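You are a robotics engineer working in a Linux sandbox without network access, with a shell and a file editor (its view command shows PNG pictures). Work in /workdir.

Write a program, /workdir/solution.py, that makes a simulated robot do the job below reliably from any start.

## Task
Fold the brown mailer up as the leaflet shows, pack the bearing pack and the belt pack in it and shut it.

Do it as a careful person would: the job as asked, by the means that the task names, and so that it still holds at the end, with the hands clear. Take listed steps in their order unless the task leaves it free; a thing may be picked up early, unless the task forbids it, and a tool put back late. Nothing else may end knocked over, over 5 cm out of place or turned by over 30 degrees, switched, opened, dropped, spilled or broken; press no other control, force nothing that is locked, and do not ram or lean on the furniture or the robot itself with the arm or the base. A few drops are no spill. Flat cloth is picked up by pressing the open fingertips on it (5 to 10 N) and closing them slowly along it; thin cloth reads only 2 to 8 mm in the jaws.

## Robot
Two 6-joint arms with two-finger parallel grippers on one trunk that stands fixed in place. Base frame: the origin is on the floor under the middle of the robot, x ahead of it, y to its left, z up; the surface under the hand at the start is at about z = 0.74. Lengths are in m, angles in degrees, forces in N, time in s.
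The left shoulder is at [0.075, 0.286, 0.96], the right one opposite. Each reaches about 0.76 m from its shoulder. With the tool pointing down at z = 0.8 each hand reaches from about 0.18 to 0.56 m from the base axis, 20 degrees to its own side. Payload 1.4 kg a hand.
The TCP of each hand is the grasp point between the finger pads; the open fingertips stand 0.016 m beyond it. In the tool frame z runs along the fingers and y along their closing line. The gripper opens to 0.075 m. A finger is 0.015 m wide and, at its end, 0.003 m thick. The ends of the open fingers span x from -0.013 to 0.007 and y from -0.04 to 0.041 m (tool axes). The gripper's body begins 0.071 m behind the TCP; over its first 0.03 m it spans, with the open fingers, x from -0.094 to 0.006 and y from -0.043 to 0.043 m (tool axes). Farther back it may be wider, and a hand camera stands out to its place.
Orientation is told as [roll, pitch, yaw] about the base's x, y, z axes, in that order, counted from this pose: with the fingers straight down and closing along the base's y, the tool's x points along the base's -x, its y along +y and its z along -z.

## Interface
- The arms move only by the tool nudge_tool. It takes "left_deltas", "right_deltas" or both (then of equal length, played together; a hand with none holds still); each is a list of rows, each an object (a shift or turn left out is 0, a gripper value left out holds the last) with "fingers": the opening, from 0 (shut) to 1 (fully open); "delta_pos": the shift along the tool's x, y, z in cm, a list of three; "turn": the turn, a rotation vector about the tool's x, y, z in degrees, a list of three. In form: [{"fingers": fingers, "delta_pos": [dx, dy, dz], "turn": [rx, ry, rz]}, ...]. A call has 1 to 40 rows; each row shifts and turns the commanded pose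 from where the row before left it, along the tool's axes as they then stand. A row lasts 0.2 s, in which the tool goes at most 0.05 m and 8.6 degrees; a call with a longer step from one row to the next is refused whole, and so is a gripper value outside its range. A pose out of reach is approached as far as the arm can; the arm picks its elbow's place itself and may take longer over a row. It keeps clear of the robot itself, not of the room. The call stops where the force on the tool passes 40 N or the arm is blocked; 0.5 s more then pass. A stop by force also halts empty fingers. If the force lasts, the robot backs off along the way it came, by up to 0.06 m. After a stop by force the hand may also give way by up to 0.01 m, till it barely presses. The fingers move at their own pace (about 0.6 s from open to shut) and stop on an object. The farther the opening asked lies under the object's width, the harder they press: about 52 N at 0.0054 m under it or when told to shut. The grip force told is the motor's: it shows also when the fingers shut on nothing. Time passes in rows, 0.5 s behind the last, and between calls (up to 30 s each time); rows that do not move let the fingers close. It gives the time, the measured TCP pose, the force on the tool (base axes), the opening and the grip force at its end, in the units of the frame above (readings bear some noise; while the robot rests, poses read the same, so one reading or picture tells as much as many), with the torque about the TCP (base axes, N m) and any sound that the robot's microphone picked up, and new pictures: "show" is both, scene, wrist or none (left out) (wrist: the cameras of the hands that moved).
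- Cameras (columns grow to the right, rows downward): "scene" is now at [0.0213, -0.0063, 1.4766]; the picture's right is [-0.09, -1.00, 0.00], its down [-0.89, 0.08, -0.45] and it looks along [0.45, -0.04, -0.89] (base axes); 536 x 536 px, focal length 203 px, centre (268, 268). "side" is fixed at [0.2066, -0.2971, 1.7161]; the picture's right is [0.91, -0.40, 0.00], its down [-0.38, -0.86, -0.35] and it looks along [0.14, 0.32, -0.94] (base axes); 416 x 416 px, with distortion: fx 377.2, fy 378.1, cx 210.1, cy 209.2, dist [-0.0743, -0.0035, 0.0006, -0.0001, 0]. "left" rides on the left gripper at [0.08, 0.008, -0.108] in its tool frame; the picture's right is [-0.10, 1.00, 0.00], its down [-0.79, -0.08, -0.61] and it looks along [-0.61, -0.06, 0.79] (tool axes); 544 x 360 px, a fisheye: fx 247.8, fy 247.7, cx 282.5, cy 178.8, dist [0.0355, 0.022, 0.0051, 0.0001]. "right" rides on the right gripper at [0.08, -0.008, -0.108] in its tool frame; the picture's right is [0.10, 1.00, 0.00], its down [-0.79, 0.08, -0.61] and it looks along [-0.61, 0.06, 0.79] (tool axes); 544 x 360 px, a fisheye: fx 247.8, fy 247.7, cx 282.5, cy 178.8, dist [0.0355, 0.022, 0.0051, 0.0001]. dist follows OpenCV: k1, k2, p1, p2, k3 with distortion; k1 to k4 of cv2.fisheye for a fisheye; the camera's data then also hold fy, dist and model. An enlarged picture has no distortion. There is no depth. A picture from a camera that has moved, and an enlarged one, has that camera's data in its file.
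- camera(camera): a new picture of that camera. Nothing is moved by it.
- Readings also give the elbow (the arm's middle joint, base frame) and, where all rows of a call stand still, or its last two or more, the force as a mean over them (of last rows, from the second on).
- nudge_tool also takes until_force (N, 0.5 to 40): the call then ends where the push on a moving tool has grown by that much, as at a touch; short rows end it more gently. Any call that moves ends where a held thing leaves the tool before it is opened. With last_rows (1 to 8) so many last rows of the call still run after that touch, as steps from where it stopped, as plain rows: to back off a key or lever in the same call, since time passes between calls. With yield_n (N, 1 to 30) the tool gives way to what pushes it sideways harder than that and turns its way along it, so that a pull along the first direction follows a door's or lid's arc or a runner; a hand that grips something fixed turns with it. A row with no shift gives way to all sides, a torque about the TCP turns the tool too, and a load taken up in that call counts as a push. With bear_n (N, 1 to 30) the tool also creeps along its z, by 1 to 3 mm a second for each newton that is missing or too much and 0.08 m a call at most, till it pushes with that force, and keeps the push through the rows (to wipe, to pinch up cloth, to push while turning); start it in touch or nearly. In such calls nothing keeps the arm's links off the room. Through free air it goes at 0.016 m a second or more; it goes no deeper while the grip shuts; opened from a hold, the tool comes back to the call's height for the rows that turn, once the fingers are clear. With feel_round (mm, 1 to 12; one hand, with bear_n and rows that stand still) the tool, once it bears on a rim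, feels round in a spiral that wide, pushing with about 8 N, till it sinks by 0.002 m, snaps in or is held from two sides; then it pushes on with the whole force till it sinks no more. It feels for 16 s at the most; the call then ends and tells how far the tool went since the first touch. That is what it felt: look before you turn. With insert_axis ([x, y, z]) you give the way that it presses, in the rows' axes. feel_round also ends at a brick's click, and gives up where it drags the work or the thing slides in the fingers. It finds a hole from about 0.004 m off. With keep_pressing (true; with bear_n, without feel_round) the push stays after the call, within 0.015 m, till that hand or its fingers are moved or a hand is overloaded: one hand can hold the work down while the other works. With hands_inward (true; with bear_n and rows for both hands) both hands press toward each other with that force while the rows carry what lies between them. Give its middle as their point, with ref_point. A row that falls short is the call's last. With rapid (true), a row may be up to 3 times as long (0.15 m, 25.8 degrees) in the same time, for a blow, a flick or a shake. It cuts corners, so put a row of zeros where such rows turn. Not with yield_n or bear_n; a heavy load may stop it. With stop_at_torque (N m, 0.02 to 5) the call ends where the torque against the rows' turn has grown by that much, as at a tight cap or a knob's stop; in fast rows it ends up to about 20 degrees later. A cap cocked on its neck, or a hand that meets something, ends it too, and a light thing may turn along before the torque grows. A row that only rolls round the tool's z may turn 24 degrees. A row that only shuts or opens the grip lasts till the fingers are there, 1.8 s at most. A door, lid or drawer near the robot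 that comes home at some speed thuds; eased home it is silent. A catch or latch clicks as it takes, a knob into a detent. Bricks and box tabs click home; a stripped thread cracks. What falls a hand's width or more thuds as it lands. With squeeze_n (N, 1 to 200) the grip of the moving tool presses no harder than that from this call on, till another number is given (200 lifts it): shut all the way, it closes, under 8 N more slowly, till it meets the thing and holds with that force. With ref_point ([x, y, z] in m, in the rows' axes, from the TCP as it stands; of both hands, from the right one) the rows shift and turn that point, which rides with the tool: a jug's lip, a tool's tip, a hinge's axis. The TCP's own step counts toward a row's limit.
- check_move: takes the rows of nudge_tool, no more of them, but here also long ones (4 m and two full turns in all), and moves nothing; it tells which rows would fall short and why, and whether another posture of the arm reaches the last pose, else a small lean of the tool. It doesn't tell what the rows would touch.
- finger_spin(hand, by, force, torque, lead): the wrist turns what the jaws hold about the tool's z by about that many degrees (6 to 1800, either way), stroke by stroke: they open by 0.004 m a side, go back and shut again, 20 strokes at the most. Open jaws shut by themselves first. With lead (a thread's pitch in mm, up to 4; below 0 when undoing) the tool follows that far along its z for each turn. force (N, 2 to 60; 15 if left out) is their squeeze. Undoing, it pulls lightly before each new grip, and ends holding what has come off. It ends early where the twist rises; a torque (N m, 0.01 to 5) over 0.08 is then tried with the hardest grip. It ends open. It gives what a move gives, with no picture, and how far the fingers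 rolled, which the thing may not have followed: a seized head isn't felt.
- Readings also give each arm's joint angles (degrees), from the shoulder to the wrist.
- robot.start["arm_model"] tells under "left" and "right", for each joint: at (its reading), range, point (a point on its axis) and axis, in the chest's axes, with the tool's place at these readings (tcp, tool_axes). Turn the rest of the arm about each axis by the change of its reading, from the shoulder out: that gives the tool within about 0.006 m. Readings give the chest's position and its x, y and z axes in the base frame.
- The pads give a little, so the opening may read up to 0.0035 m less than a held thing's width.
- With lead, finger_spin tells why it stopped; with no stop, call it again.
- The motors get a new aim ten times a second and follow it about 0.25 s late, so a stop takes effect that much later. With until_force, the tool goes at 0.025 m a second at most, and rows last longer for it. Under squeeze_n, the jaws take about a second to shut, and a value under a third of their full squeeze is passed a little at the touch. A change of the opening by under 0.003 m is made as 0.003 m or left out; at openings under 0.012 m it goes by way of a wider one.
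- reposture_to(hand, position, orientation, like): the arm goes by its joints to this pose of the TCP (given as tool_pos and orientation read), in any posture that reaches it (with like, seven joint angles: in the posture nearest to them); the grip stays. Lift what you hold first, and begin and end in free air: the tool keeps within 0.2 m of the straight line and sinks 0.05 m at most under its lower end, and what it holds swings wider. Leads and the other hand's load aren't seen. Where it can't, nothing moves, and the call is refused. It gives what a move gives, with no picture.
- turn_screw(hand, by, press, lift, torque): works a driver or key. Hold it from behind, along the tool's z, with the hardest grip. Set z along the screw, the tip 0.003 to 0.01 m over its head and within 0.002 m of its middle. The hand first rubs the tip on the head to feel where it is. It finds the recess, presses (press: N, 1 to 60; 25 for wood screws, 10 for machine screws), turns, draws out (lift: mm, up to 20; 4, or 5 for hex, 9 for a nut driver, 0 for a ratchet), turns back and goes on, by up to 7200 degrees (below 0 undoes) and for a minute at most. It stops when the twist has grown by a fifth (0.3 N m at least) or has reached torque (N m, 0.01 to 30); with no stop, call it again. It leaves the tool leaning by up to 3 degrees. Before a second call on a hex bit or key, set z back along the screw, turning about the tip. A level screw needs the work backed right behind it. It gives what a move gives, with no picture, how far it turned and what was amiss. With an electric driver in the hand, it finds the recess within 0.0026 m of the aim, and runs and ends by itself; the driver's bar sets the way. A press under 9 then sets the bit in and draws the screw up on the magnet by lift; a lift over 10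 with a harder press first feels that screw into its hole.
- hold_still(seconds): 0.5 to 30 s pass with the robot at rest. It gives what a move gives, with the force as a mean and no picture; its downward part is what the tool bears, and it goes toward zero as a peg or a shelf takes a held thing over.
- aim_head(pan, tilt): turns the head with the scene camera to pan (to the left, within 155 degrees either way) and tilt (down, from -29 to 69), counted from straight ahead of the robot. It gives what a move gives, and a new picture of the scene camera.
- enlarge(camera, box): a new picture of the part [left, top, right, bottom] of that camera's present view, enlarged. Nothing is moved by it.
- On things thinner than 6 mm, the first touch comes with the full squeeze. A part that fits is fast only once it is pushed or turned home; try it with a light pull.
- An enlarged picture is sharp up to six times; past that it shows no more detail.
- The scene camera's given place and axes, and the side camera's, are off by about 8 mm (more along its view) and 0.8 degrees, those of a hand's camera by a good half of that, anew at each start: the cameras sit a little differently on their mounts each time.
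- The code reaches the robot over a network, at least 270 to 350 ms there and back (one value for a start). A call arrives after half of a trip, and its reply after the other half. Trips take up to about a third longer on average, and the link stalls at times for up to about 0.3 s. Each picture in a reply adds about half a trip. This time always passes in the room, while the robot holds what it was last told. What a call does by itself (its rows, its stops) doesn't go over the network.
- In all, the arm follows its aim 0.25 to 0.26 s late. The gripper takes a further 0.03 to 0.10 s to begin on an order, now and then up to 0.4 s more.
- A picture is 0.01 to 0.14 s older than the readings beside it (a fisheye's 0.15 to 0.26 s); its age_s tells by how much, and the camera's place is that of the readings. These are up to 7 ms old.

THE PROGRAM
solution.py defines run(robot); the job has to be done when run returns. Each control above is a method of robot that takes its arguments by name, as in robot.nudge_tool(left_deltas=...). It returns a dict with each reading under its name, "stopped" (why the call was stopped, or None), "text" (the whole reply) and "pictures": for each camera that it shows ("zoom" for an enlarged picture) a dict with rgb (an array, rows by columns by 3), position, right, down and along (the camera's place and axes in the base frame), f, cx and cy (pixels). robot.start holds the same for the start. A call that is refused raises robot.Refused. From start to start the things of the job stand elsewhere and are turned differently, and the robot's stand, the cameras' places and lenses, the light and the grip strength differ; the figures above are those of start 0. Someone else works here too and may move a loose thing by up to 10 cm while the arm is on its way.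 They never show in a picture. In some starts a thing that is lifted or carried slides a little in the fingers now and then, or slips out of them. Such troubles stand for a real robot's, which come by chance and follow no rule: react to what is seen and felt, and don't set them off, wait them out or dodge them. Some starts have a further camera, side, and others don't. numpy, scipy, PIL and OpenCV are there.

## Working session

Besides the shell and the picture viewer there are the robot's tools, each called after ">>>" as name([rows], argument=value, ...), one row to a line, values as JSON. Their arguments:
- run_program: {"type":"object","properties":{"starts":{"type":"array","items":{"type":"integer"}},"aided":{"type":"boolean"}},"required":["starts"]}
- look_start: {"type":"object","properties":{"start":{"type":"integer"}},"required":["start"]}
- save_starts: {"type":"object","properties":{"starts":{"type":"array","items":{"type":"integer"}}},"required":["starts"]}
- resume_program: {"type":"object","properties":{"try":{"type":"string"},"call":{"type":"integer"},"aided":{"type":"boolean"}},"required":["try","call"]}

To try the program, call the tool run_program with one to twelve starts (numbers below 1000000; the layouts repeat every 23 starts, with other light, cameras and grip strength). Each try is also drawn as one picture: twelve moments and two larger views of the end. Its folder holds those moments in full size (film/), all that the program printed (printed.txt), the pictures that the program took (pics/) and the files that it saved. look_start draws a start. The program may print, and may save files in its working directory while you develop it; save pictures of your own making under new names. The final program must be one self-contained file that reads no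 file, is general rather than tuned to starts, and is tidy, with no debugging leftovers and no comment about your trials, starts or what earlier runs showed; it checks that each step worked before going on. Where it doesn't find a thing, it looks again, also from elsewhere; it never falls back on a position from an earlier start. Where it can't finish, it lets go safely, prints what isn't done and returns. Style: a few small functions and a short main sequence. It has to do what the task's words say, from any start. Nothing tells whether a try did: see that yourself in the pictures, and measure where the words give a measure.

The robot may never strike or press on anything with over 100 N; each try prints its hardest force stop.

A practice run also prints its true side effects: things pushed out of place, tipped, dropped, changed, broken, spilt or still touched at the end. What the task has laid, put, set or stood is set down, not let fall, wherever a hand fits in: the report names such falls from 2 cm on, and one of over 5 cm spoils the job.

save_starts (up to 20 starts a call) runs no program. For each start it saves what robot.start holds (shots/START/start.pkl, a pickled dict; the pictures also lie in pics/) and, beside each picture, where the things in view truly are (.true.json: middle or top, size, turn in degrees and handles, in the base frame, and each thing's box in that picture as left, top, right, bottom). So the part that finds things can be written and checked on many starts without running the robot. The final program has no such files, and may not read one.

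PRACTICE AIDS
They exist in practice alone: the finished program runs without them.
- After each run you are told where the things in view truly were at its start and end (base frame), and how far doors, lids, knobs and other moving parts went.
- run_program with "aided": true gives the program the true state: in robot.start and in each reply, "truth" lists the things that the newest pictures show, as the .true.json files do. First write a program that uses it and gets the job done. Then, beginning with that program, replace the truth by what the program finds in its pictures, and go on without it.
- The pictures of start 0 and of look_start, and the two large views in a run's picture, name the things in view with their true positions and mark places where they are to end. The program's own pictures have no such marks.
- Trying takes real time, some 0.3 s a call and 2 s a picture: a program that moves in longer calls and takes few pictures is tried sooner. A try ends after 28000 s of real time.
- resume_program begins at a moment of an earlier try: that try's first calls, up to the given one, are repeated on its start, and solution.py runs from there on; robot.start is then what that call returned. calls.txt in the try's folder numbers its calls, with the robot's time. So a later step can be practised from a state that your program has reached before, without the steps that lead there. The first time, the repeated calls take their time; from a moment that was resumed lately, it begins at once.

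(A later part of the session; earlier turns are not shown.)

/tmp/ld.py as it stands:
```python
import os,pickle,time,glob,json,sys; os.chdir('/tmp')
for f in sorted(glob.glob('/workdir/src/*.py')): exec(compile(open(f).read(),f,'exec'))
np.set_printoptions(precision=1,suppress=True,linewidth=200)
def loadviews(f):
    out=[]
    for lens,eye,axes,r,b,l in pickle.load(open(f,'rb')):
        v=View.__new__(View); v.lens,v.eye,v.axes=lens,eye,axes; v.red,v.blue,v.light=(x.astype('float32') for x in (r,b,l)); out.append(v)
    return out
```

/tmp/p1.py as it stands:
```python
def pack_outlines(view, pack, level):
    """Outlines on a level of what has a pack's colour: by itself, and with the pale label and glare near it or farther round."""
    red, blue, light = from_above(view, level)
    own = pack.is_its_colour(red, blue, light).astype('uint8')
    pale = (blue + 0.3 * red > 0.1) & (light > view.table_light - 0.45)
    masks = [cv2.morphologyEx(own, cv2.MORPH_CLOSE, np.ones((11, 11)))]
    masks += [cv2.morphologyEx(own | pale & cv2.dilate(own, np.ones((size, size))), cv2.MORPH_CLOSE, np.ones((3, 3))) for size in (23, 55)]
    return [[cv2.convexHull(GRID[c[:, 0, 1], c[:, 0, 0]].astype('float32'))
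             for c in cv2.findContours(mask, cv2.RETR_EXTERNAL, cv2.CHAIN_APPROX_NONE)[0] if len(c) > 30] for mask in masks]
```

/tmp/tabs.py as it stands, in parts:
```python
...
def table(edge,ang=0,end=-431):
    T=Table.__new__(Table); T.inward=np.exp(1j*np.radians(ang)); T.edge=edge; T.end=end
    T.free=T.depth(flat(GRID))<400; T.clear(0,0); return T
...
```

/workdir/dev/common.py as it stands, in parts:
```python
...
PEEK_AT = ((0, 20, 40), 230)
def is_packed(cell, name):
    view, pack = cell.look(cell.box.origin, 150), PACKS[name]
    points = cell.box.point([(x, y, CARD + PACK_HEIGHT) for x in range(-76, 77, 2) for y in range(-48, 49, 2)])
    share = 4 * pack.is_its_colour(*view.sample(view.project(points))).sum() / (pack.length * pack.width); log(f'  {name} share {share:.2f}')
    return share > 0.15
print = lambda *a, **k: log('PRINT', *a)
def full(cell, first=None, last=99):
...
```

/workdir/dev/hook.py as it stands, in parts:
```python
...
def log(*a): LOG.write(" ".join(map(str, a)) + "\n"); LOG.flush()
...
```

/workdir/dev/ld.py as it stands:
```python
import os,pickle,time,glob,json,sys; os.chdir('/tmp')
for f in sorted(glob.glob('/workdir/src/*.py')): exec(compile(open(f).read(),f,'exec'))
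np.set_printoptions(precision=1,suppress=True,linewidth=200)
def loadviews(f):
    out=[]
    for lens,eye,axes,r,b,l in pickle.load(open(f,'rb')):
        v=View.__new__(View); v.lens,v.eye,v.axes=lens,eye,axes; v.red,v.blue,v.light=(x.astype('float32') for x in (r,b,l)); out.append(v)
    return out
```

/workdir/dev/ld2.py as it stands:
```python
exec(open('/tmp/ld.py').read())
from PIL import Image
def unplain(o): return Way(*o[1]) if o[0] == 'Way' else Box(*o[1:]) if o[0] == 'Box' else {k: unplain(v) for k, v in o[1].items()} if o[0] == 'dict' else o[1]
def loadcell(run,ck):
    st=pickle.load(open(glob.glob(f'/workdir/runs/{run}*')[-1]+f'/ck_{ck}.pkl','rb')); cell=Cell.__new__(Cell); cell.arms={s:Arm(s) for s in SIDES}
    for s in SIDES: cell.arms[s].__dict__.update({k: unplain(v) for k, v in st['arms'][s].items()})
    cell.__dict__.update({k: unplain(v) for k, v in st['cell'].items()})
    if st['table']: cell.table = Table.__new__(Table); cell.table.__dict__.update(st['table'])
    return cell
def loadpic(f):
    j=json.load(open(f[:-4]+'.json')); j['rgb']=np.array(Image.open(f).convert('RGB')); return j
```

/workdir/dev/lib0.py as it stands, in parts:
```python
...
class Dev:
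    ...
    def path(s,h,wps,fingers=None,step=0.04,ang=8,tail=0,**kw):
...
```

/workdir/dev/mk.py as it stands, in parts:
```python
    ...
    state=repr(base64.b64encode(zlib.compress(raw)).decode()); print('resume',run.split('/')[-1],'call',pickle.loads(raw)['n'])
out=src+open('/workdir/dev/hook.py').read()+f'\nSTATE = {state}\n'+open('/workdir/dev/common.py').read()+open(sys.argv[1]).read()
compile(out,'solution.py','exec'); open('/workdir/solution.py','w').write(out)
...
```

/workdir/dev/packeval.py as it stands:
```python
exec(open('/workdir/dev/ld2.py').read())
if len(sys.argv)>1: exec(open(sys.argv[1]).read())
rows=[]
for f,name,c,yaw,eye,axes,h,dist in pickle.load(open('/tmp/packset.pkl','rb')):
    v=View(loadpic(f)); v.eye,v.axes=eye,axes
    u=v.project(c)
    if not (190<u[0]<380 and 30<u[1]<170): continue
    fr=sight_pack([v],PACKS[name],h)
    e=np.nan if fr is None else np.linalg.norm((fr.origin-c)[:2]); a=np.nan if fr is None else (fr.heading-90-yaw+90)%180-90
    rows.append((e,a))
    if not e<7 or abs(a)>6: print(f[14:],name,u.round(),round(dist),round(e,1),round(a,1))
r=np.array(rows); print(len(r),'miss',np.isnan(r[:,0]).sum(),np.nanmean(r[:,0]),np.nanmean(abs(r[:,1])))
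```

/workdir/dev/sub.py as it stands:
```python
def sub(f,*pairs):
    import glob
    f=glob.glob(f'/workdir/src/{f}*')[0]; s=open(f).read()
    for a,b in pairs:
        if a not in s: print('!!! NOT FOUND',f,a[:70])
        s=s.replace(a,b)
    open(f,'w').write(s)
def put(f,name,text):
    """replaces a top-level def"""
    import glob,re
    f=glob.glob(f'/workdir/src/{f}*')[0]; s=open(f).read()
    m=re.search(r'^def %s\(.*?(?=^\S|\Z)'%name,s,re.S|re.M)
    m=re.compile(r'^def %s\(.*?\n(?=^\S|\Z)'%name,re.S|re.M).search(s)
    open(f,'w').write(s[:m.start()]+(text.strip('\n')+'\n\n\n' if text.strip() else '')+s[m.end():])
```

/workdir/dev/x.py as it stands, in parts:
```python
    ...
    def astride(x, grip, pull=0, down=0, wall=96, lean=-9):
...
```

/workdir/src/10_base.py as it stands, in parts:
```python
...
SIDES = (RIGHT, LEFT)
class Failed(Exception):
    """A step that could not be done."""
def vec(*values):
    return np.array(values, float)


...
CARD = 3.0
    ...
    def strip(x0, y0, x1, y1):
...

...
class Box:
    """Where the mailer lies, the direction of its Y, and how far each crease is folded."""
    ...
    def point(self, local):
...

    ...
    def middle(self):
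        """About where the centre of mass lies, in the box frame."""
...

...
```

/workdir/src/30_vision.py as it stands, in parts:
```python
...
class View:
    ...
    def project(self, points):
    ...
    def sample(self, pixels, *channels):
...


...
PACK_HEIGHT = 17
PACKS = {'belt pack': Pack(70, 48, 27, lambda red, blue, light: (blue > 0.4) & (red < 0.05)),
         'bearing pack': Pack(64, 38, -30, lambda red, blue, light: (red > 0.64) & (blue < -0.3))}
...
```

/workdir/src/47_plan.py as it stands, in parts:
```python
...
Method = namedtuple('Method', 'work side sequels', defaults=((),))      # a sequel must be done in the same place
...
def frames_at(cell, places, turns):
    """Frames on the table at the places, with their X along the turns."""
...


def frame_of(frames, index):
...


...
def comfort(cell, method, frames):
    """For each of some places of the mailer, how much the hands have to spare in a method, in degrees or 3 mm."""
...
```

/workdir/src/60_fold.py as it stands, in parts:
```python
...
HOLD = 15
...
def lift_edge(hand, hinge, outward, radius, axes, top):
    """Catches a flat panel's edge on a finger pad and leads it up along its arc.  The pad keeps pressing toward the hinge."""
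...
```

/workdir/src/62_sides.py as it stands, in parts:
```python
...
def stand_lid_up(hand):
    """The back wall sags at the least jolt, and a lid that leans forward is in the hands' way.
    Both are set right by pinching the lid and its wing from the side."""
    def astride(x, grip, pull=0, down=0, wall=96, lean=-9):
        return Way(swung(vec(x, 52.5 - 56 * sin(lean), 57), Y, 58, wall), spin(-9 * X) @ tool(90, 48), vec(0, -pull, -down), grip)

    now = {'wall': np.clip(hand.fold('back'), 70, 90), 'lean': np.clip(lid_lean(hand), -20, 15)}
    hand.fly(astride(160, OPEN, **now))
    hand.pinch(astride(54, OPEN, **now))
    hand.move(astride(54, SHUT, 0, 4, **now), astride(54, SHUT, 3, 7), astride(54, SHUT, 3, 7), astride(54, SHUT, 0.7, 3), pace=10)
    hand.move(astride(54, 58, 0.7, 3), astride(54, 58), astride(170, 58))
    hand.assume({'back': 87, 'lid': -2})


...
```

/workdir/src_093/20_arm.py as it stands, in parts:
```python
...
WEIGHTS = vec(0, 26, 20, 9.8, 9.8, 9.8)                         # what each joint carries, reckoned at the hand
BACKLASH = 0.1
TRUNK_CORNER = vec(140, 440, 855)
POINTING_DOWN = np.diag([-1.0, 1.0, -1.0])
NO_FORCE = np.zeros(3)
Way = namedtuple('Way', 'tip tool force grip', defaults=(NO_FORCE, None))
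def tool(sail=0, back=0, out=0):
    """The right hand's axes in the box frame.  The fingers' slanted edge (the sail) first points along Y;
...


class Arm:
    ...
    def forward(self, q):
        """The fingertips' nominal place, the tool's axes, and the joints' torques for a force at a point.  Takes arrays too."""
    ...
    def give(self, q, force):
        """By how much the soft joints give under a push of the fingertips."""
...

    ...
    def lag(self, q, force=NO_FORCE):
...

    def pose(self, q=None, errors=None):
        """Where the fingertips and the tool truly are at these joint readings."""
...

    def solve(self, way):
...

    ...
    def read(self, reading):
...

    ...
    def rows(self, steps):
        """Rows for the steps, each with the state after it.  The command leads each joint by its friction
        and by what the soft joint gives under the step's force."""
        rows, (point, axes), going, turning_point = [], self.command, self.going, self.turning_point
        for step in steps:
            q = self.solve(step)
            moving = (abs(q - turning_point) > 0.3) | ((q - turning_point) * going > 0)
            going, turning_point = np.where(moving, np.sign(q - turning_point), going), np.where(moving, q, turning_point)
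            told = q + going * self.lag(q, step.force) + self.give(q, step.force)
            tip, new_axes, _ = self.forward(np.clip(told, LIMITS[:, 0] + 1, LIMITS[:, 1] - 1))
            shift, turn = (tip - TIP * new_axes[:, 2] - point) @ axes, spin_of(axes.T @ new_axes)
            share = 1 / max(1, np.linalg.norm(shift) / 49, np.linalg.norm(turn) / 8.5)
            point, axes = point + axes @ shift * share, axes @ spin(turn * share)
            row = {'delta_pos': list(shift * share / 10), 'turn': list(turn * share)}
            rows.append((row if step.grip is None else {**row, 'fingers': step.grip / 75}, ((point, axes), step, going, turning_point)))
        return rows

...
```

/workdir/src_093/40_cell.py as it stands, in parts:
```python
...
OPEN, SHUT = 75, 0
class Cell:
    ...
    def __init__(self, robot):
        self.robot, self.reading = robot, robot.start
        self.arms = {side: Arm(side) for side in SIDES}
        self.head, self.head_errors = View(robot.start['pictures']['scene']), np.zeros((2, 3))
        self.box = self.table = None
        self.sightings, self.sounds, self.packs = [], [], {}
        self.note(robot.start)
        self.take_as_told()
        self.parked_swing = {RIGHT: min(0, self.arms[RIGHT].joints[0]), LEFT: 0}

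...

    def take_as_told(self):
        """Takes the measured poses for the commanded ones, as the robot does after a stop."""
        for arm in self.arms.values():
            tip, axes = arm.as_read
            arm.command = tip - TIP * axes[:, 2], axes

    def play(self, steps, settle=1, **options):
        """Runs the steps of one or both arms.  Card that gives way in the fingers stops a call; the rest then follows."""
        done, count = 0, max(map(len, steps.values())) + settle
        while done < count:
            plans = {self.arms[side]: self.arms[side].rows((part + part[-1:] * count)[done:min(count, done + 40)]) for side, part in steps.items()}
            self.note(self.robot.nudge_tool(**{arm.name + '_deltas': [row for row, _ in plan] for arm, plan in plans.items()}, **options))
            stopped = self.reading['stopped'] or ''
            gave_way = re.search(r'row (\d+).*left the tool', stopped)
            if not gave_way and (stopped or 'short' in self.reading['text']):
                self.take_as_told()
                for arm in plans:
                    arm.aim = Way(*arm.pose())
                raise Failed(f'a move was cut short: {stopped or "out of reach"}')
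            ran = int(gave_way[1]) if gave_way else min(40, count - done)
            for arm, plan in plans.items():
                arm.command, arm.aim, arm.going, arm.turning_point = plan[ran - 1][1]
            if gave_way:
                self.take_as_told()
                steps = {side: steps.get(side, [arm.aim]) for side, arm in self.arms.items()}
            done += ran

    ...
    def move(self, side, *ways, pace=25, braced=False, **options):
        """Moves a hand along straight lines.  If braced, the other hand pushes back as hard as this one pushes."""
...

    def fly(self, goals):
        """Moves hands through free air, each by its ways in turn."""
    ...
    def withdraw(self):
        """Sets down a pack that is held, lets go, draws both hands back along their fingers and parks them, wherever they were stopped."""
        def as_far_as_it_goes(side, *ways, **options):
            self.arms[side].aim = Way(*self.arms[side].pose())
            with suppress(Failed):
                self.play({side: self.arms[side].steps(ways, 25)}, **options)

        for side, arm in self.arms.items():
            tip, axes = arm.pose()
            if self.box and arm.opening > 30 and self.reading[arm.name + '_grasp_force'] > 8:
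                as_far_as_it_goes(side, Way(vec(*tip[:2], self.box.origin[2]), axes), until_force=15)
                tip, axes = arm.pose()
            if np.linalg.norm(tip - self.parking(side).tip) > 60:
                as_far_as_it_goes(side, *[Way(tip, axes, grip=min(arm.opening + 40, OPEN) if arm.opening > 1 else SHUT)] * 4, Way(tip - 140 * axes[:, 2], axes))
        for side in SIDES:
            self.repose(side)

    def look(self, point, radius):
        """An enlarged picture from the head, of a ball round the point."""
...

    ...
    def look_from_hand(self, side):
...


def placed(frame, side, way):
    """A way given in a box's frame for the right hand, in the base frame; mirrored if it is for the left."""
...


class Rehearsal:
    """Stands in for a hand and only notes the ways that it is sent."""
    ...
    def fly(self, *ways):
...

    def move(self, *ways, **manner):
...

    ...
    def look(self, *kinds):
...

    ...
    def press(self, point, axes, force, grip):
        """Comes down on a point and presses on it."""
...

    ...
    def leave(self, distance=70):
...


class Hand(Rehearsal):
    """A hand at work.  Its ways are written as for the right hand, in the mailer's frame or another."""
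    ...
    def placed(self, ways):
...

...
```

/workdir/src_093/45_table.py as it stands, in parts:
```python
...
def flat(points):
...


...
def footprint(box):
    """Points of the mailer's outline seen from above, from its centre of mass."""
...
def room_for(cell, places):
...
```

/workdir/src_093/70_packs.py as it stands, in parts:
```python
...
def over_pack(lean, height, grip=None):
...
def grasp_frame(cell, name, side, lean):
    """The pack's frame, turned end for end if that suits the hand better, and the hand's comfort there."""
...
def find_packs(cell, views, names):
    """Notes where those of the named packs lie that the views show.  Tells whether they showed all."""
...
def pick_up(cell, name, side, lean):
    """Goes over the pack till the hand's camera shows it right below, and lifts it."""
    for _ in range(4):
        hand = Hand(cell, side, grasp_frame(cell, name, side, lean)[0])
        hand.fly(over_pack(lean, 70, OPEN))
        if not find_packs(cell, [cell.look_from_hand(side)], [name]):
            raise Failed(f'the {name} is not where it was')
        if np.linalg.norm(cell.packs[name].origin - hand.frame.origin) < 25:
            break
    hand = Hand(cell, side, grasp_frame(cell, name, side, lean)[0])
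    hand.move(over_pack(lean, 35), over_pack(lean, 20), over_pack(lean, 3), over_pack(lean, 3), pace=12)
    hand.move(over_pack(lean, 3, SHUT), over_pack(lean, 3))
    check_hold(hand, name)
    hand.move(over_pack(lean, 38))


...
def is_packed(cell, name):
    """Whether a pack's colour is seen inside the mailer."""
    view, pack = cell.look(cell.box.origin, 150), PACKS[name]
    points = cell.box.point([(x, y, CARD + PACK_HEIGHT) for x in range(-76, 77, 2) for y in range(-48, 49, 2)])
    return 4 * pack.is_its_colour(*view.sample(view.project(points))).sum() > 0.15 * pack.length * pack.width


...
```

```bash
cd /workdir; cat runs/095*/log.txt | cut -c1-600
```

```text
152 409s l aim [-52. -53. 108.] err [-1.4 -2.2 -0.2] F [-4. -6.  0.] o 62.1 
153 413s l aim [-38. -53.  34.] err [-6.9 -0.4 -2.5] F [-2. -4.  2.] o 2.4 g 59
154 414s l aim [-38. -53.  34.] err [-7.4 -6.1 -6.5] F [ 0.  0. 19.] o 2.4 g 59
  [155] TRUE [0.398, -0.037, 0.742] 0.0 tilt 0 back=84 front=91 lid=8 backEL=-26 frontEL=-19 frontER=-18
  seen [384.1 -41.5 745.6] -0.4 lid=9 back=84
156 419s r aim [160.  55. 115.] err [ 1.1  2.  -2.1] F [-3. -9.  1.] o 75.1 
157 422s r aim [ 54.  55. 115.] err [-3.5  3.1 -2.7] F [-0.  9. -1.] o 2.2 g 59
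158 425s r aim [ 54.  55. 115.] err [-1.9 -1.3 -6.3] F [0. 7. 2.] o 2.2 g 59
[14.4, 34.4, 0.0, 92.3, 41.4, 40.5, -68.3] [ 14.6  34.3  93.3  43.7  41.4 -67.7]
[{'delta_pos': [np.float64(0.0), np.float64(0.0), np.float64(0.0)], 'turn': [np.float64(7.100143072765868e-16), np.float64(-4.13315248195398e-16), np.float64(1.6207883569423755e-15)], 'fingers': 0.7733333333333333}, {'delta_pos': [np.float64(-2.005510894706001), np.float64(-0.9388807051494157), np.float64(-0.7827625320053844)], 'turn': [np.float64(1.7616477142766735), np.float64(-3.0384567934440203), np.float64(-3.179218646214363)], 'fingers': 0.7733333333333333}]
as is every row is in reach
zero every row is in reach
open every row is in reach
open small every row is in reach
shift every row is in reach
skip every row is in reach
  !! 165 None ["right hand out of reach, approached as far as the arm can: row 1 (row 1: the arm can't take that pose from this posture; short by 0.0 m and 4.0 degrees)"]
t: 428.7
left_tool_pos: [0.3399, 0.0076, 0.7895]
left_orientation: [0.6, -38.0, -90.5]
left_force: [-0.1, -1.0, 18.2]
left_ft_torque: [-0.04, 0.11, 0.05]
left_opening: 0.0024
left_grasp_force: 58.7
left_joint angles: [38.9, 28.6, 0.0, 120.0, 5.1, 61.5, -44.7]
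left_elbow: [0.174, 0.2081, 1.192]
right_tool_pos: [0.4537, -0.0972, 0.8676]
right_orientation: [6.6, -50.3, 85.2]
right_force: [2.3, -0.5, 0.3]
right_ft_torque: [-0.03, -0.05, 0.02]
right_opening: 0.0575
right_grasp_force: 0.0
right_joint angles: [14.2, 34.4, 0.0, 92.3, 40.8, 40.5, -68.3]
right_elbow: [0.224, -0.2582, 1.178]
right hand out of reach, approached as far as the arm can: row 1 (row 1: the arm can't take that pose from this posture; short by 0.0 m and 4.0 degrees)
right joints allow a turn about the tool's z of: [190.0, -50.0]
chest position: [0.0, -0.0001, 0.9601]
chest axes: [[1.0, 0.0, 0.0002], [0.0, 1.0, 0.0], [-0.0002, 0.0, 1.0]]
head pan, tilt: [-7.7, 65.9]
cmd [ 437.3 -100.3  861.7] read [453.7 -97.2 867.6] [ 2.3 -1.8 -3.2]
t: 430.2
left_tool_pos: [0.3399, 0.0076, 0.7895]
left_orientation: [0.5, -38.0, -90.5]
left_force: [0.8, -0.7, 18.6]
left_ft_torque: [-0.1, 0.09, -0.02]
left_opening: 0.0024
left_grasp_force: 59.2
left_joint angles: [38.8, 28.6, 0.0, 120.0, 5.1, 61.5, -44.7]
left_elbow: [0.174, 0.2081, 1.192]
right_tool_pos: [0.4384, -0.1476, 0.8828]
right_orientation: [10.1, -48.8, 81.9]
right_force: [-0.7, 1.7, -4.2]
right_ft_torque: [-0.13, -0.04, -0.07]
right_opening: 0.0575
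right_grasp_force: 0.1
right_joint angles: [8.0, 31.3, 0.0, 92.9, 52.5, 40.6, -76.9]
right_elbow: [0.215, -0.278, 1.1861]
right joints allow a turn about the tool's z of: [200.0, -30.0]
chest position: [0.0, -0.0001, 0.9601]
chest axes: [[1.0, 0.0, 0.0002], [0.0, 1.0, 0.0], [-0.0002, 0.0, 1.0]]
head pan, tilt: [-7.7, 65.9]
read [ 434.2 -102.1  843.9] [ 1.3 -0.6 -0.9]
  [167] TRUE back=89 lid=-2 backER=-19
```

```bash
cd /workdir; cat > /tmp/t.py <<'E'
exec(open('/workdir/dev/ld2.py').read())
import re,collections
res=collections.defaultdict(list)
for d in sorted(glob.glob('/workdir/runs/09[34]_*')):
    L=open(d+'/log.txt').read(); run=os.path.basename(d)
    for m in re.finditer(r'-- [\w ]+ (\w+) (-?1) (\d+)\n== checkpoint (pre\d+_\d+)(.*?)(?=\n-- |\Z)',L,re.S):
        if m[1]=='crease_lid': continue
        side=int(m[2]); cell=loadcell(run,m[4]); fr=Box((0,0,0),90,{'back':85,'lid':6}); hs=Rehearsal(side,fr),Rehearsal(-side,fr)
        globals()[m[1]](*hs)
        for k,h in enumerate(hs):
            a=cell.arms[h.side]; o=[0]
            for w in h.ways:
                if np.linalg.norm(w.force)>7:
                    p=placed(cell.box,h.side,w); q=a.solve(p); t0=a.forward(q); t1=a.forward(q+a.give(q,p.force))
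                    o.append(np.linalg.norm(t1[0]-t0[0]))
            if max(o): res[m[1],k].append(f"{max(o):.0f}"+'B'*('blocked' in m[5]))
for k,v in res.items(): print(k,' '.join(sorted(v,key=lambda s:int(s.strip('B')))))
E
python3 /tmp/t.py; python3 dev/m.py 093 | cut -c1-200 | head -14; python3 dev/m.py 094 | cut -c1-200 | head -14
```

```text
('raise_back_wall', 1) 63 69 77 80 80 82 82 84 84 85 86 87 88 89 119
('lift_front_wall', 1) 96 98 98 99 101 103 103 104 104 105 105 106 108 110 111 113 128
('fold_front_wall', 0) 59 59 60 60 61 62 64 65 66 72 72 73 83 84 84 84 84 92
('fold_front_wall', 1) 117 117 117 117 125 128 128 129 129 131 132 132 134 135 136 137 140 147
('fold_back_wall', 0) 125 127 135 136 137 142 143 149 153 153 155 156 157
('fold_back_wall', 1) 60 61 65 67 71 74 75 80 83 84 85 85 94
('fold_ears', 0) 55 59 59 60 61 61 61 62 62 62 64 65 65 65 65 66 68 68 69 69 69 69 70 70 71 73 74
('fold_ears', 1) 65 68 74 75 78 80 81 81 82 85 86 87 87 89 89 89 91 94 94 94 95 95 96 100 101 102 103
('lift_side_flap', 1) 52 55 57 58 58 59 59 61 62 62 63 67 67 68 69 69 72 72 73 73 76 77 77 79 82
('roll_side_wall', 0) 66 66 69 69 70 72 72 72 73 74 74 74 74 75 75 75 75 76 76 76 76 77 78 80 81 81 81 81 82
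('roll_side_wall', 1) 51 55 57 58 58 59 59 60 60 61 62 64 65 65 65 66 68 68 69 69 72 73 73 74 76 77 78 80 81
 46 lid 8 bk 23 fr 32 81 B/L/F 94/-1/77 earR 90/92 earL 90/88 B/L/F 70/-1/81 oR 32/73/-1 oL 34/89/-1 tuck 65/2 w 103/104/51/2 end 91/88 P 2 ['1216']
 47 lid 0 bk -0 fr 34 80 B/L/F - earR - earL - B/L/F - oR - oL - tuck - w - end - P 1 []
 48 lid 8 bk 23 fr 32 81 B/L/F 94/-0/79 earR 89/93 earL 90/86 B/L/F 70/-0/82 oR 31/73/-1 oL 32/89/-1 tuck 63/3 w 103/104/50/2 end 91/88 P 0 ['1051']
 50 lid 0 bk 24 fr 34 79 B/L/F 94/-1/73 earR 90/93 earL 90/89 B/L/F 70/-1/80 oR 0/75/-1 oL 32/90/-1 tuck 66/2 w 172/104/52/26 end 91/88 P 0 ['1172']
 54 lid 8 bk 15 fr 29 80 B/L/F 93/-1/75 earR 90/92 earL 89/88 B/L/F 69/-2/80 oR 32/74/-2 oL 33/90/-2 tuck 63/4 w 104/103/28/2 end 91/88 P 0 ['1042']
 56 lid 8 bk 23 fr 30 81 B/L/F 94/-1/79 earR 89/93 earL 90/87 B/L/F 70/-1/82 oR 32/73/-1 oL 34/91/-2 tuck 66/2 w 172/103/44/23 end 91/88 P 0 ['1206']
 57 lid 0 bk -0 fr 30 - B/L/F - earR - earL - B/L/F - oR - oL - tuck - w - end - P 5 []
 59 lid - bk - fr - - B/L/F - earR - earL - B/L/F - oR - oL - tuck - w - end - P 4 []
 64 lid 8 bk 24 fr 36 80 B/L/F 93/-1/77 earR 90/92 earL 90/87 B/L/F 70/-1/81 oR 0/72/-1 oL 33/89/-1 tuck 65/2 w 172/103/51/26 end 91/88 P 0 ['1023']
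 65 lid 8 bk 15 fr 32 79 B/L/F 95/-1/72 earR 90/92 earL 90/85 B/L/F 70/-1/80 oR 30/73/-1 oL 31/90/-1 tuck 64/5 w 104/103/44/2 end 91/88 P 0 ['1149']
 67 lid 8 bk 23 fr 32 80 B/L/F 93/-1/76 earR 89/92 earL 90/88 B/L/F 70/-1/80 oR 31/71/-1 oL 33/89/-1 tuck 63/2 w 103/104/47/3 end 91/88 P 1 ['1071']
 68 lid - bk - fr - - B/L/F - earR - earL - B/L/F - oR - oL - tuck - w - end - P 4 []
 70 lid 8 bk 23 fr 32 80 B/L/F 153/2/74 earR 88/92 earL 88/84 B/L/F 77/1/92 oR 33/70/1 oL 33/88/-1 tuck 60/2 w 104/0/46/24 end 91/88 P 2 ['1067']
 72 lid - bk - fr - - B/L/F - earR - earL - B/L/F - oR - oL - tuck - w - end - P 4 []
 74 lid 8 bk 19 fr 30 30 B/L/F 152/8/72 earR 89/88 earL 88/-24 B/L/F 76/-0/80 oR 32/74/-0 oL - tuck - w - end - P 5 []
 75 lid - bk - fr - - B/L/F - earR - earL - B/L/F - oR - oL - tuck - w - end - P 4 []
 76 lid 8 bk -0 fr 29 80 B/L/F 152/2/77 earR 88/90 earL 89/84 B/L/F 76/0/92 oR 32/69/0 oL 33/88/-0 tuck -1/-2 w 103/104/44/2 end 91/88 P 0 ['1172']
 80 lid - bk - fr - - B/L/F - earR - earL - B/L/F - oR - oL - tuck - w - end - P 4 []
 81 lid - bk - fr - - B/L/F - earR - earL - B/L/F - oR - oL - tuck - w - end - P 4 []
 82 lid - bk - fr - - B/L/F - earR - earL - B/L/F - oR - oL - tuck - w - end - P 4 []
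 83 lid - bk - fr - - B/L/F - earR - earL - B/L/F - oR - oL - tuck - w - end - P 4 []
 84 lid 8 bk 24 fr 34 80 B/L/F 152/3/75 earR 88/90 earL 88/83 B/L/F 78/-1/92 oR 32/68/-1 oL 0/88/-1 tuck 59/2 w 104/0/45/22 end 92/88 P 3 ['1152']
 89 lid 0 bk 0 fr 32 78 B/L/F 152/8/66 earR 88/89 earL 87/80 B/L/F 75/-2/91 oR 32/73/-2 oL 32/88/-1 tuck 58/-1 w 103/104/41/4 end 92/88 P 0 ['1120']
 91 lid - bk - fr - - B/L/F - earR - earL - B/L/F - oR - oL - tuck - w - end - P 4 []
```

```bash
cd /workdir; cat > /tmp/t3.py <<'E'
exec(open('/workdir/dev/ld2.py').read())
from functools import partial
def crease_lid(hand, holder, hb=35, ho=-10, back=15, off=70):
    holder.press(vec(0, 88, 5), tool(90, hb, ho), HOLD, SHUT)
    lift_edge(hand, vec(10, 110.5, 1.5), Y, 154, tool(90, back, 8), 42)
    hand.leave(off)
    holder.leave()
for run in ('093_start68','094_start82','094_start91','094_start80','094_start72','094_start70'):
  cell=loadcell(run,'cal'); cell.packs={}; table=cell.table; box=cell.box
  depth, along, turn = (part.ravel() for part in np.meshgrid(np.arange(5, 330, 10), np.arange(100, 800, 20), np.arange(-180, 180, 10)))
  origins, turns = (table.edge + depth + 1j * (table.end + along)) * table.inward, table.inward * np.exp(1j * np.radians(turn - 90))
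  centres = origins + turns * flat(box.middle())
  free = (np.min([room_for(cell, centres + turns * point) for point in footprint(box)], 0) > 16) & (table.depth(centres) > 45)
  fr=frames_at(cell, origins[free], turns[free]); print(run,round(table.edge),round(np.degrees(np.angle(table.inward))))
  for kw in (dict(),dict(back=18,off=45),dict(hb=28,ho=-26,back=18,off=45),dict(hb=35,ho=-18,back=18,off=45),dict(hb=32,ho=-18,back=18,off=45),dict(hb=35,ho=-14,back=20,off=45),dict(hb=35,ho=-18,back=22,off=45),dict(hb=28,ho=-14,back=20,off=45)):
    out=[]
    for side in SIDES:
      m=Method(partial(crease_lid,**kw),side); c=comfort(cell,m,fr); i=c.argmax(); b=frame_of(fr,i); a=cell.arms[-side]
      w=placed(b,-side,Way(vec(0,88,5),tool(90,kw.get('hb',35),kw.get('ho',-10)),-15*Z)); q=a.solve(w)
      out.append(f"{c.max():.1f} n4={(c>4).sum()} n8={(c>8).sum()} lead {np.linalg.norm(a.forward(q+a.give(q,w.force))[0]-a.forward(q)[0]):.0f}")
    print('  ',list(kw.values()),' | '.join(out))
E
python3 /tmp/t3.py
```

```text
093_start68 335 -46
   [] 2.2 n4=0 n8=0 lead 156 | -0.9 n4=0 n8=0 lead 68
   [18, 45] 4.7 n4=2 n8=0 lead 168 | -0.9 n4=0 n8=0 lead 68
   [28, -26, 18, 45] 13.8 n4=45 n8=19 lead 177 | -0.9 n4=0 n8=0 lead 107
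   [35, -18, 18, 45] 8.6 n4=9 n8=1 lead 167 | -0.9 n4=0 n8=0 lead 86
   [32, -18, 18, 45] 7.9 n4=9 n8=0 lead 166 | -0.9 n4=0 n8=0 lead 86
   [35, -14, 20, 45] 7.2 n4=4 n8=0 lead 166 | -0.9 n4=0 n8=0 lead 77
   [35, -18, 22, 45] 10.2 n4=13 n8=4 lead 180 | -0.9 n4=0 n8=0 lead 86
   [28, -14, 20, 45] 5.6 n4=2 n8=0 lead 158 | -0.9 n4=0 n8=0 lead 82
094_start82 337 -45
   [] 1.5 n4=0 n8=0 lead 166 | -0.9 n4=0 n8=0 lead 67
   [18, 45] 4.4 n4=1 n8=0 lead 161 | -0.9 n4=0 n8=0 lead 74
   [28, -26, 18, 45] 14.4 n4=44 n8=16 lead 182 | -0.9 n4=0 n8=0 lead 113
   [35, -18, 18, 45] 9.2 n4=6 n8=1 lead 171 | -0.9 n4=0 n8=0 lead 89
   [32, -18, 18, 45] 8.5 n4=6 n8=1 lead 170 | -0.9 n4=0 n8=0 lead 92
   [35, -14, 20, 45] 6.5 n4=2 n8=0 lead 176 | -0.9 n4=0 n8=0 lead 81
   [35, -18, 22, 45] 9.2 n4=11 n8=3 lead 171 | -0.9 n4=0 n8=0 lead 89
   [28, -14, 20, 45] 5.6 n4=1 n8=0 lead 163 | -0.9 n4=0 n8=0 lead 86
094_start91 335 -46
   [] 4.6 n4=1 n8=0 lead 159 | -0.9 n4=0 n8=0 lead 68
   [18, 45] 4.8 n4=3 n8=0 lead 156 | -0.9 n4=0 n8=0 lead 68
   [28, -26, 18, 45] 15.3 n4=50 n8=21 lead 186 | -0.9 n4=0 n8=0 lead 107
   [35, -18, 18, 45] 10.0 n4=11 n8=3 lead 177 | -0.9 n4=0 n8=0 lead 86
   [32, -18, 18, 45] 10.0 n4=11 n8=2 lead 174 | -0.9 n4=0 n8=0 lead 86
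   [35, -14, 20, 45] 9.6 n4=6 n8=1 lead 168 | -0.9 n4=0 n8=0 lead 75
   [35, -18, 22, 45] 12.4 n4=16 n8=6 lead 177 | -0.9 n4=0 n8=0 lead 92
   [28, -14, 20, 45] 5.9 n4=3 n8=0 lead 158 | -0.9 n4=0 n8=0 lead 82
094_start80 283 -44
   [] 17.6 n4=48 n8=22 lead 153 | -0.4 n4=0 n8=0 lead 67
   [18, 45] 18.6 n4=86 n8=37 lead 168 | 2.0 n4=0 n8=0 lead 72
   [28, -26, 18, 45] 20.0 n4=241 n8=152 lead 193 | 3.6 n4=0 n8=0 lead 103
   [35, -18, 18, 45] 20.0 n4=156 n8=88 lead 177 | 0.1 n4=0 n8=0 lead 86
   [32, -18, 18, 45] 20.0 n4=159 n8=91 lead 176 | 2.0 n4=0 n8=0 lead 88
   [35, -14, 20, 45] 20.0 n4=128 n8=70 lead 162 | 2.6 n4=0 n8=0 lead 84
   [35, -18, 22, 45] 20.0 n4=178 n8=105 lead 185 | 2.9 n4=0 n8=0 lead 97
   [28, -14, 20, 45] 20.0 n4=131 n8=69 lead 160 | 6.5 n4=3 n8=0 lead 78
094_start72 288 1
   [] 20.0 n4=142 n8=78 lead 131 | 20.0 n4=152 n8=86 lead 102
   [18, 45] 20.0 n4=178 n8=107 lead 131 | 20.0 n4=184 n8=111 lead 102
   [28, -26, 18, 45] 20.0 n4=343 n8=226 lead 179 | 20.0 n4=282 n8=171 lead 130
   [35, -18, 18, 45] 20.0 n4=238 n8=153 lead 161 | 20.0 n4=223 n8=131 lead 119
   [32, -18, 18, 45] 20.0 n4=264 n8=169 lead 161 | 20.0 n4=245 n8=146 lead 114
   [35, -14, 20, 45] 20.0 n4=235 n8=143 lead 146 | 20.0 n4=230 n8=140 lead 110
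   [35, -18, 22, 45] 20.0 n4=283 n8=190 lead 161 | 20.0 n4=263 n8=164 lead 126
   [28, -14, 20, 45] 20.0 n4=282 n8=184 lead 139 | 20.0 n4=286 n8=178 lead 101
094_start70 238 0
   [] 20.0 n4=507 n8=360 lead 151 | 20.0 n4=398 n8=259 lead 102
   [18, 45] 20.0 n4=616 n8=444 lead 161 | 20.0 n4=466 n8=312 lead 91
   [28, -26, 18, 45] 20.0 n4=868 n8=575 lead 184 | 20.0 n4=524 n8=308 lead 137
   [35, -18, 18, 45] 20.0 n4=715 n8=522 lead 170 | 20.0 n4=464 n8=304 lead 126
   [32, -18, 18, 45] 20.0 n4=757 n8=555 lead 168 | 20.0 n4=498 n8=335 lead 115
   [35, -14, 20, 45] 20.0 n4=702 n8=511 lead 170 | 20.0 n4=494 n8=340 lead 101
   [35, -18, 22, 45] 20.0 n4=770 n8=580 lead 178 | 20.0 n4=506 n8=349 lead 110
   [28, -14, 20, 45] 20.0 n4=779 n8=574 lead 155 | 20.0 n4=587 n8=405 lead 108
```

```bash
cd /workdir; python3 - <<'E'
exec(open('/workdir/dev/sub.py').read())
put('30','pack_outlines',open('/tmp/p1.py').read().replace("(blue + 0.3 * red > 0.1) & (light > view.table_light - 0.45)","is_pale(view, red, blue, light)"))
sub('30',("def pack_outlines(view","""def is_pale(view, red, blue, light):
    \"\"\"A pack's label, or the glare on it.\"\"\"
    return (blue + 0.3 * red > 0.1) & (light > view.table_light - 0.45)


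def pack_outlines(view"""))
sub('70',("""    for _ in range(4):
        hand = Hand(cell, side, grasp_frame(cell, name, side, lean)[0])
        hand.fly(over_pack(lean, 70, OPEN))
        if not find_packs(cell, [cell.look_from_hand(side)], [name]):
            raise Failed(f'the {name} is not where it was')
""","""    def is_seen_from(height):
        hand.fly(over_pack(lean, height, OPEN))
        return find_packs(cell, [cell.look_from_hand(side)], [name])

    for _ in range(4):
        hand = Hand(cell, side, grasp_frame(cell, name, side, lean)[0])
        if not is_seen_from(70) and not is_seen_from(115):
            raise Failed(f'the {name} is not where it was')
"""),
("""    \"\"\"Whether a pack's colour is seen inside the mailer.\"\"\"
    view, pack = cell.look(cell.box.origin, 150), PACKS[name]
    points = cell.box.point([(x, y, CARD + PACK_HEIGHT) for x in range(-76, 77, 2) for y in range(-48, 49, 2)])
    return 4 * pack.is_its_colour(*view.sample(view.project(points))).sum() > 0.15 * pack.length * pack.width
""","""    \"\"\"Whether a pack's colour is seen inside the mailer, or its label in its berth.\"\"\"
    view, pack = cell.look(cell.box.origin, 150), PACKS[name]
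    points = vec(*[(x, y, CARD + PACK_HEIGHT) for x in range(-76, 77, 2) for y in range(-48, 49, 2)])
    colours = view.sample(view.project(cell.box.point(points)))
    seen = pack.is_its_colour(*colours) | is_pale(view, *colours) & (abs(points[:, 0] - pack.berth) < 15) & (name not in cell.packs or cell.box.is_over(cell.packs[name]))
    return 4 * seen.sum() > 0.15 * pack.length * pack.width
""".replace(" & (name not in cell.packs or cell.box.is_over(cell.packs[name]))","")))
sub('40',("""    def take_as_told(self):
        \"\"\"Takes the measured poses for the commanded ones, as the robot does after a stop.\"\"\"
        for arm in self.arms.values():
""","""    def take_as_told(self, arms):
        \"\"\"Takes the measured poses for the commanded ones, as the robot does after a stop.\"\"\"
        for arm in arms:
"""),
("""        self.take_as_told()
        self.parked""","""        self.take_as_told(self.arms.values())
        self.parked"""),
("""        \"\"\"Runs the steps of one or both arms.  Card that gives way in the fingers stops a call; the rest then follows.\"\"\"""",
"""        \"\"\"Runs the steps of one or both arms.  A call ends early if card gives way in the fingers, or if friction
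        keeps a hand a few degrees off its command; the rest then follows.\"\"\""""),
("""            stopped = self.reading['stopped'] or ''
            gave_way = re.search(r'row (\\d+).*left the tool', stopped)
            if not gave_way and (stopped or 'short' in self.reading['text']):
                self.take_as_told()
                for arm in plans:
                    arm.aim = Way(*arm.pose())
                raise Failed(f'a move was cut short: {stopped or "out of reach"}')
            ran = int(gave_way[1]) if gave_way else min(40, count - done)
""","""            stopped, text = self.reading['stopped'] or '', self.reading['text']
            paused = re.search(r'row (\\d+).*(left the tool|short by 0\\.0 m and \\d\\.)', stopped or text)
            if not paused and (stopped or 'short' in text):
                self.take_as_told(self.arms.values() if stopped else plans)
                for arm in plans:
                    arm.aim = Way(*arm.pose())
                raise Failed(f'a move was cut short: {stopped or "out of reach"}')
            ran = int(paused[1]) if paused else min(40, count - done)
"""),
("""            if gave_way:
                self.take_as_told()
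""","""            if stopped:
                self.take_as_told(self.arms.values())
"""),
("""as_far_as_it_goes(side, *[Way(tip, axes, grip=min(arm.opening + 40, OPEN) if arm.opening > 1 else SHUT)] * 4, Way(tip - 140 * axes[:, 2], axes))""",
"""letting_go = Way(tip, axes, grip=min(arm.opening + 40, OPEN) if arm.opening > 1 else SHUT)
                as_far_as_it_goes(side, *[Way(tip, axes)] * 3, *[letting_go] * 3, Way(tip - 140 * axes[:, 2], axes))"""))
sub('62',("hand.move(astride(54, 58, 0.7, 3), astride(54, 58), astride(170, 58))","hand.move(astride(54, 58, 0.7, 2.6), astride(54, 58), astride(170, 58))"))
sub('20',("BACKLASH = 0.1\n","BACKLASH = 0.1\nMOST_LEAD = 148                                                 # a command farther ahead of the hand counts as a blocked arm\n"),
("""            told = q + going * self.lag(q, step.force) + self.give(q, step.force)
""","""            give = self.give(q, step.force)
            lead = np.linalg.norm(self.forward(q + give)[0] - self.forward(q)[0])
            told = q + going * self.lag(q, step.force) + give / max(1, lead / MOST_LEAD)
"""))
s=open('dev/common.py').read()
a=s.index('def is_packed'); b=s.index('print = lambda')
s=s[:a]+"""_isp = is_packed
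def is_packed(cell, name):
    r = _isp(cell, name); log(f'  {name} packed {r}'); return r
"""+s[b:]
open('dev/common.py','w').write(s)
E
grep -n "take_as_told" src/*.py dev/*.py; cat src/65_lid.py src/50_setup.py; python3 dev/packeval.py | tail -1
```

```text
src/40_cell.py:16:        self.take_as_told(self.arms.values())
src/40_cell.py:25:    def take_as_told(self, arms):
src/40_cell.py:41:                self.take_as_told(self.arms.values() if stopped else plans)
src/40_cell.py:49:                self.take_as_told(self.arms.values())
# ---------------------------------------------------------------- the lid
# A flap of the lid is given by a point of its crease, the way out from there, the hand's lean, how far from
# the crease it is gripped, and how far it is turned.

Flap = namedtuple('Flap', 'hinge outward lean reach turn')
TUCK, WING = Flap(vec(42, 0, 101.7), Z, 78, 22, 92), Flap(vec(77, 0, 48), X, 69, 27, 100)


def at_lid(hand, way, lean=None):
    """A way that is given from the hinge of an upright lid, for the lid as it leans."""
    turn = spin((lid_lean(hand) if lean is None else lean) * X)
    return Way(swung(vec(0, 52.5, 1.5), Y, 58, hand.fold('back')) + turn @ way.tip, turn @ way.tool, turn @ way.force, way.grip)


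def at_flap(hand, flap, reach, grip, angle=0, back=0, ahead=0, force=0, lean=None):
    """The fingers on both sides of a flap that is folded by the angle.  They may be drawn back, or set ahead of its plane."""
    turn = spin(angle * np.cross(Y, flap.outward))
    tip = reach * flap.outward - ahead * Y - back * tool(90, flap.lean)[:, 2]
    axes = tool(90, flap.lean - max(tip[0], 0) / 6)
    return at_lid(hand, Way(flap.hinge + turn @ tip, turn @ axes, -force * flap.outward, grip), lean)


def bearing_down(way):
    return way._replace(force=-5 * Z)


def hold_lid(hand):
    """Pinches the lid and its flat wing from the side."""
    hand.fly(at_flap(hand, WING, 70, 60))
    hand.pinch(at_flap(hand, WING, -23, 60))
    hand.move(bearing_down(at_flap(hand, WING, -23, SHUT)))


def lean_lid(hand, lean):
    """Swings the lid, which the hand holds by a wing's crease."""
    leans = np.linspace(lid_lean(hand), lean, 6)
    hand.move(*[bearing_down(at_flap(hand, WING, -23, SHUT, lean=lean)) for lean in leans], pace=15)
    hand.assume({'lid': lean + 90 - hand.fold('back')})


def let_rise(hand):
    """Opens in front of the lid, so that a wing that was pressed flat on it can rise, and draws back."""
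    hand.move(*[at_flap(hand, WING, -23, grip, ahead=max(grip / 2 - 5, 0)) for grip in (SHUT, 25, 50, OPEN, OPEN)],
              at_flap(hand, WING, -15, OPEN, back=88, ahead=28))


def turn_flap(hand, flap, start=0):
    """Turns a flap in the fingers, and lets go of it where it will rest."""
    rest = 0.6 * flap.turn - 12
    hand.fly(at_flap(hand, flap, flap.reach, 50, start, 55))
    hand.pinch(at_flap(hand, flap, flap.reach, 50, start))
    hand.move(*[at_flap(hand, flap, flap.reach, SHUT, angle) for angle in (*np.linspace(start, flap.turn, 10), *np.linspace(flap.turn, rest, 5))])
    hand.move(at_flap(hand, flap, flap.reach, 30, rest), at_flap(hand, flap, flap.reach, 30, rest, 60))


def bend_on(hand, flap, *stages):
    """With the fingers astride the lid, the front one bends a half folded flap on."""
    hand.move(at_flap(hand, flap, 52, 42, back=50, ahead=5), at_flap(hand, flap, 52, 42, ahead=5))
    hand.move(*[at_flap(hand, flap, reach, grip, ahead=ahead, force=force) for reach, grip, ahead, force in ((24, 42, 5, 0), *stages)], pace=8, braced=True)


def fold_tuck(hand, holder):
    """The lid is held leaning back at first, which spares the wrist of the hand that turns the flap.
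    The flap is not pressed flat, as its spring against the front wall is what will keep the lid shut."""
    hold_lid(holder)
    hand.look()
    lean_lid(holder, -12)
    turn_flap(hand, TUCK, max(hand.fold('tuck'), 0))
    lean_lid(holder, 3)
    bend_on(hand, TUCK, (0, 42, 5, 3.6), (-10, 42, 5, 4.3), (-10, 42, 5, 4.3), (24, 42, 5, 0), (45, 42, 5, 0))
    hand.leave(55)
    let_rise(holder)
    holder.park()
    hand.look('lid', 'tuck')
    if hand.fold('tuck') > 18:
        hand.assume({'tuck': RESTING['tuck']})


def fold_wings(hand, holder):
    """Each hand in turn holds the lid while the other folds a wing.  The last one also bends the lid forward."""
    hold_lid(holder)
    hand.look()
    for worker, other in ((hand, holder), (holder, hand)):
        turn_flap(worker, WING)
        worker.assume({'wing': 55})
        bend_on(worker, WING, (2, 42, 5, 2.6), (-12, 38, 7, 3.2), (-27, 28, 10, 2.9), (-27, 28, 10, 2.9), (-27, SHUT, 0, 2), (-23, SHUT, 0, 0))
        worker.check_grip(2)
        worker.assume({'wing': RESTING['wing']})
        worker.move(bearing_down(at_flap(worker, WING, -23, SHUT)))
        let_rise(other)
    hand.park()
    lean_lid(holder, 58)
    lean_lid(holder, 22)
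    let_rise(holder)
    holder.park()


def shut_lid(hand, helper):
    """One fingertip bends the tuck flap in, till that is past the front wall, while the other leads the lid down.
    The helper keeps the mailer from being pushed away."""
    def on_tuck(lean, angle, tilt, grip, push, clear=0):
        point = vec(0, 0, 101.7) + spin(angle * X) @ vec(0, 2 + clear, 33)
        force = -push * unit(point) - max(lean - 42, 0) / 25 * Y
        return at_lid(hand, with_pad(point - 12 * X, tool(90, 20, tilt), -Y, force, grip), lean)

    def on_lid(lean, tilt, grip, force):
        return with_pad(at_lid(hand, Way(vec(-12, 2, 68), POINTING_DOWN), lean).tip, tool(90, 20, -tilt), Y, -force * Z, grip)

    behind = [Way(vec(*tip), tool(0, 2, 55), grip=50) for tip in ((125, 80, 80), (10, 76, 36), (10, 63, 36))]
    helper.fly(behind[0])
    helper.move(*behind[1:])
    hand.look()
    start = np.clip(lid_lean(hand), 20, 52)
    hand.fly(on_tuck(start, 45, 2, 46, 0, 32))
    hand.move(on_tuck(start, 50, 12, 46, 0, 8), *[on_tuck(max(lean, start), *stage) for lean, *stage in (
        (20, 62, 17, 46, 0.5), (25, 76, 25, 47, 2.5), (34, 92, 36, 48, 4), (38, 108, 32, 39, 3.5), (42, 122, 29, 33, 3),
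        (55, 122, 29, 33, 2.5), (66, 120, 29, 33, 2))], on_lid(70, 22, 38, 1.5), on_lid(73, 5, 50, 1.5), pace=8, braced=True)
    hand.move(*[on_lid(lean, 0, 64, force) for lean, force in ((78, 2), (86, 2.5), (92, 5), (92, 5))], pace=10, braced=True)
    hand.assume({'tuck': 90})
    hand.leave()
    helper.move(*behind[::-1])
    helper.park()


def is_lid_down(cell):
    """A shut lid is plain from above.  One that stands ajar shows its front crease, or the inside, across the mailer."""
    view = cell.look(cell.box.origin, 150)
    light = view.sample(view.project(cell.box.point([[(x, y, 61) for x in range(-60, 61, 4)] for y in range(-43, 43)])))[2].mean(1)
    return abs(light[4:] - light[:-4]).max() < 0.07


# ---------------------------------------------------------------- getting ready

def find_blank(cell):
    """Finds the flat blank from the head, turning the head to other directions if need be."""
    for pan in (None, -10, -50, 30):
        if pan is not None:
            cell.head = View(cell.robot.aim_head(pan=pan, tilt=62)['pictures']['scene'])
        share, box = search_mailer(cell.overview(), cell.box or Box((400, 0, 740), 0))
        if share > 0.5:
            view = cell.look(box.point(MIDDLE), 270)
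            sighting = sight_blank(view, box)
            if sighting:
                cell.sightings.append((box, view, *sighting))
                return recalibrate(cell)
    raise Failed('the flat mailer was not found')


def recalibrate(cell):
    last = cell.sightings[-1][0]
    cell.head_errors, cell.box = adjust(cell.sightings, cell.arms, cell.head_errors, 740)
    cell.sightings = [(cell.box if box is last else box, *rest) for box, *rest in cell.sightings]
    for arm in cell.arms.values():
        arm.aim = Way(*arm.pose())


LOOKOUTS = [((50, -50, 140), tool(0, 0, 0)), ((110, -20, 120), tool(10, 0, 35)), ((70, 10, 110), tool(90, 35, 0)),
            ((50, -70, 120), tool(55, 0, -15)), ((30, -70, 130), tool(-5, 30, 0))]


def calibrate(cell, side):
    """Looks at the blank from the hand in several postures and fits the arm's errors.  Tells whether it saw enough."""
    arm = cell.arms[side]
    toward = (cell.box.point(MIDDLE) - arm.shoulder) * (1, 1, 0)
    spot = arm.shoulder + unit(toward) * np.clip(np.linalg.norm(toward) - 30, 360, 450)
    frame = Box((*spot[:2], cell.box.origin[2]), bearing(*toward[:2]) - 40 * side)
    for point, axes in LOOKOUTS:
        way = placed(frame, side, Way(vec(*point), axes, grip=OPEN))
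        if arm.margin(way) < 2:
            continue
        cell.fly({side: [way]})
        view = cell.look_from_hand(side)
        sighting = sight_blank(view, cell.box)
        if sighting:
            cell.sightings.append((cell.box, view, *sighting))
            if sum(view.arm is arm for _, view, *_ in cell.sightings) == 1:
                recalibrate(cell)
    cell.park(side)
    recalibrate(cell)
    return sum(box is cell.box and view.arm is arm for box, view, *_ in cell.sightings) > 1


def get_ready(cell):
    for side in SIDES:
        cell.repose(side)
    find_blank(cell)
    for side in SIDES:
        calibrate(cell, side)
    views = [view.correct(view.arm.errors) for _, view, *_ in cell.sightings if view.arm] + [cell.look_from_hand(RIGHT), cell.overview()]
    cell.table = Table(views, cell.box)
    find_packs(cell, views, PACKS)


def look_closely(cell, jobs):
    """Brings the blank to where the folding begins, and fits the arms' errors once more there."""
    bring_within_reach(cell, jobs[1:])
    find_blank(cell)
    return all([calibrate(cell, side) for side in SIDES])


108 miss 0 8.072500434275806 1.004362839239615
```

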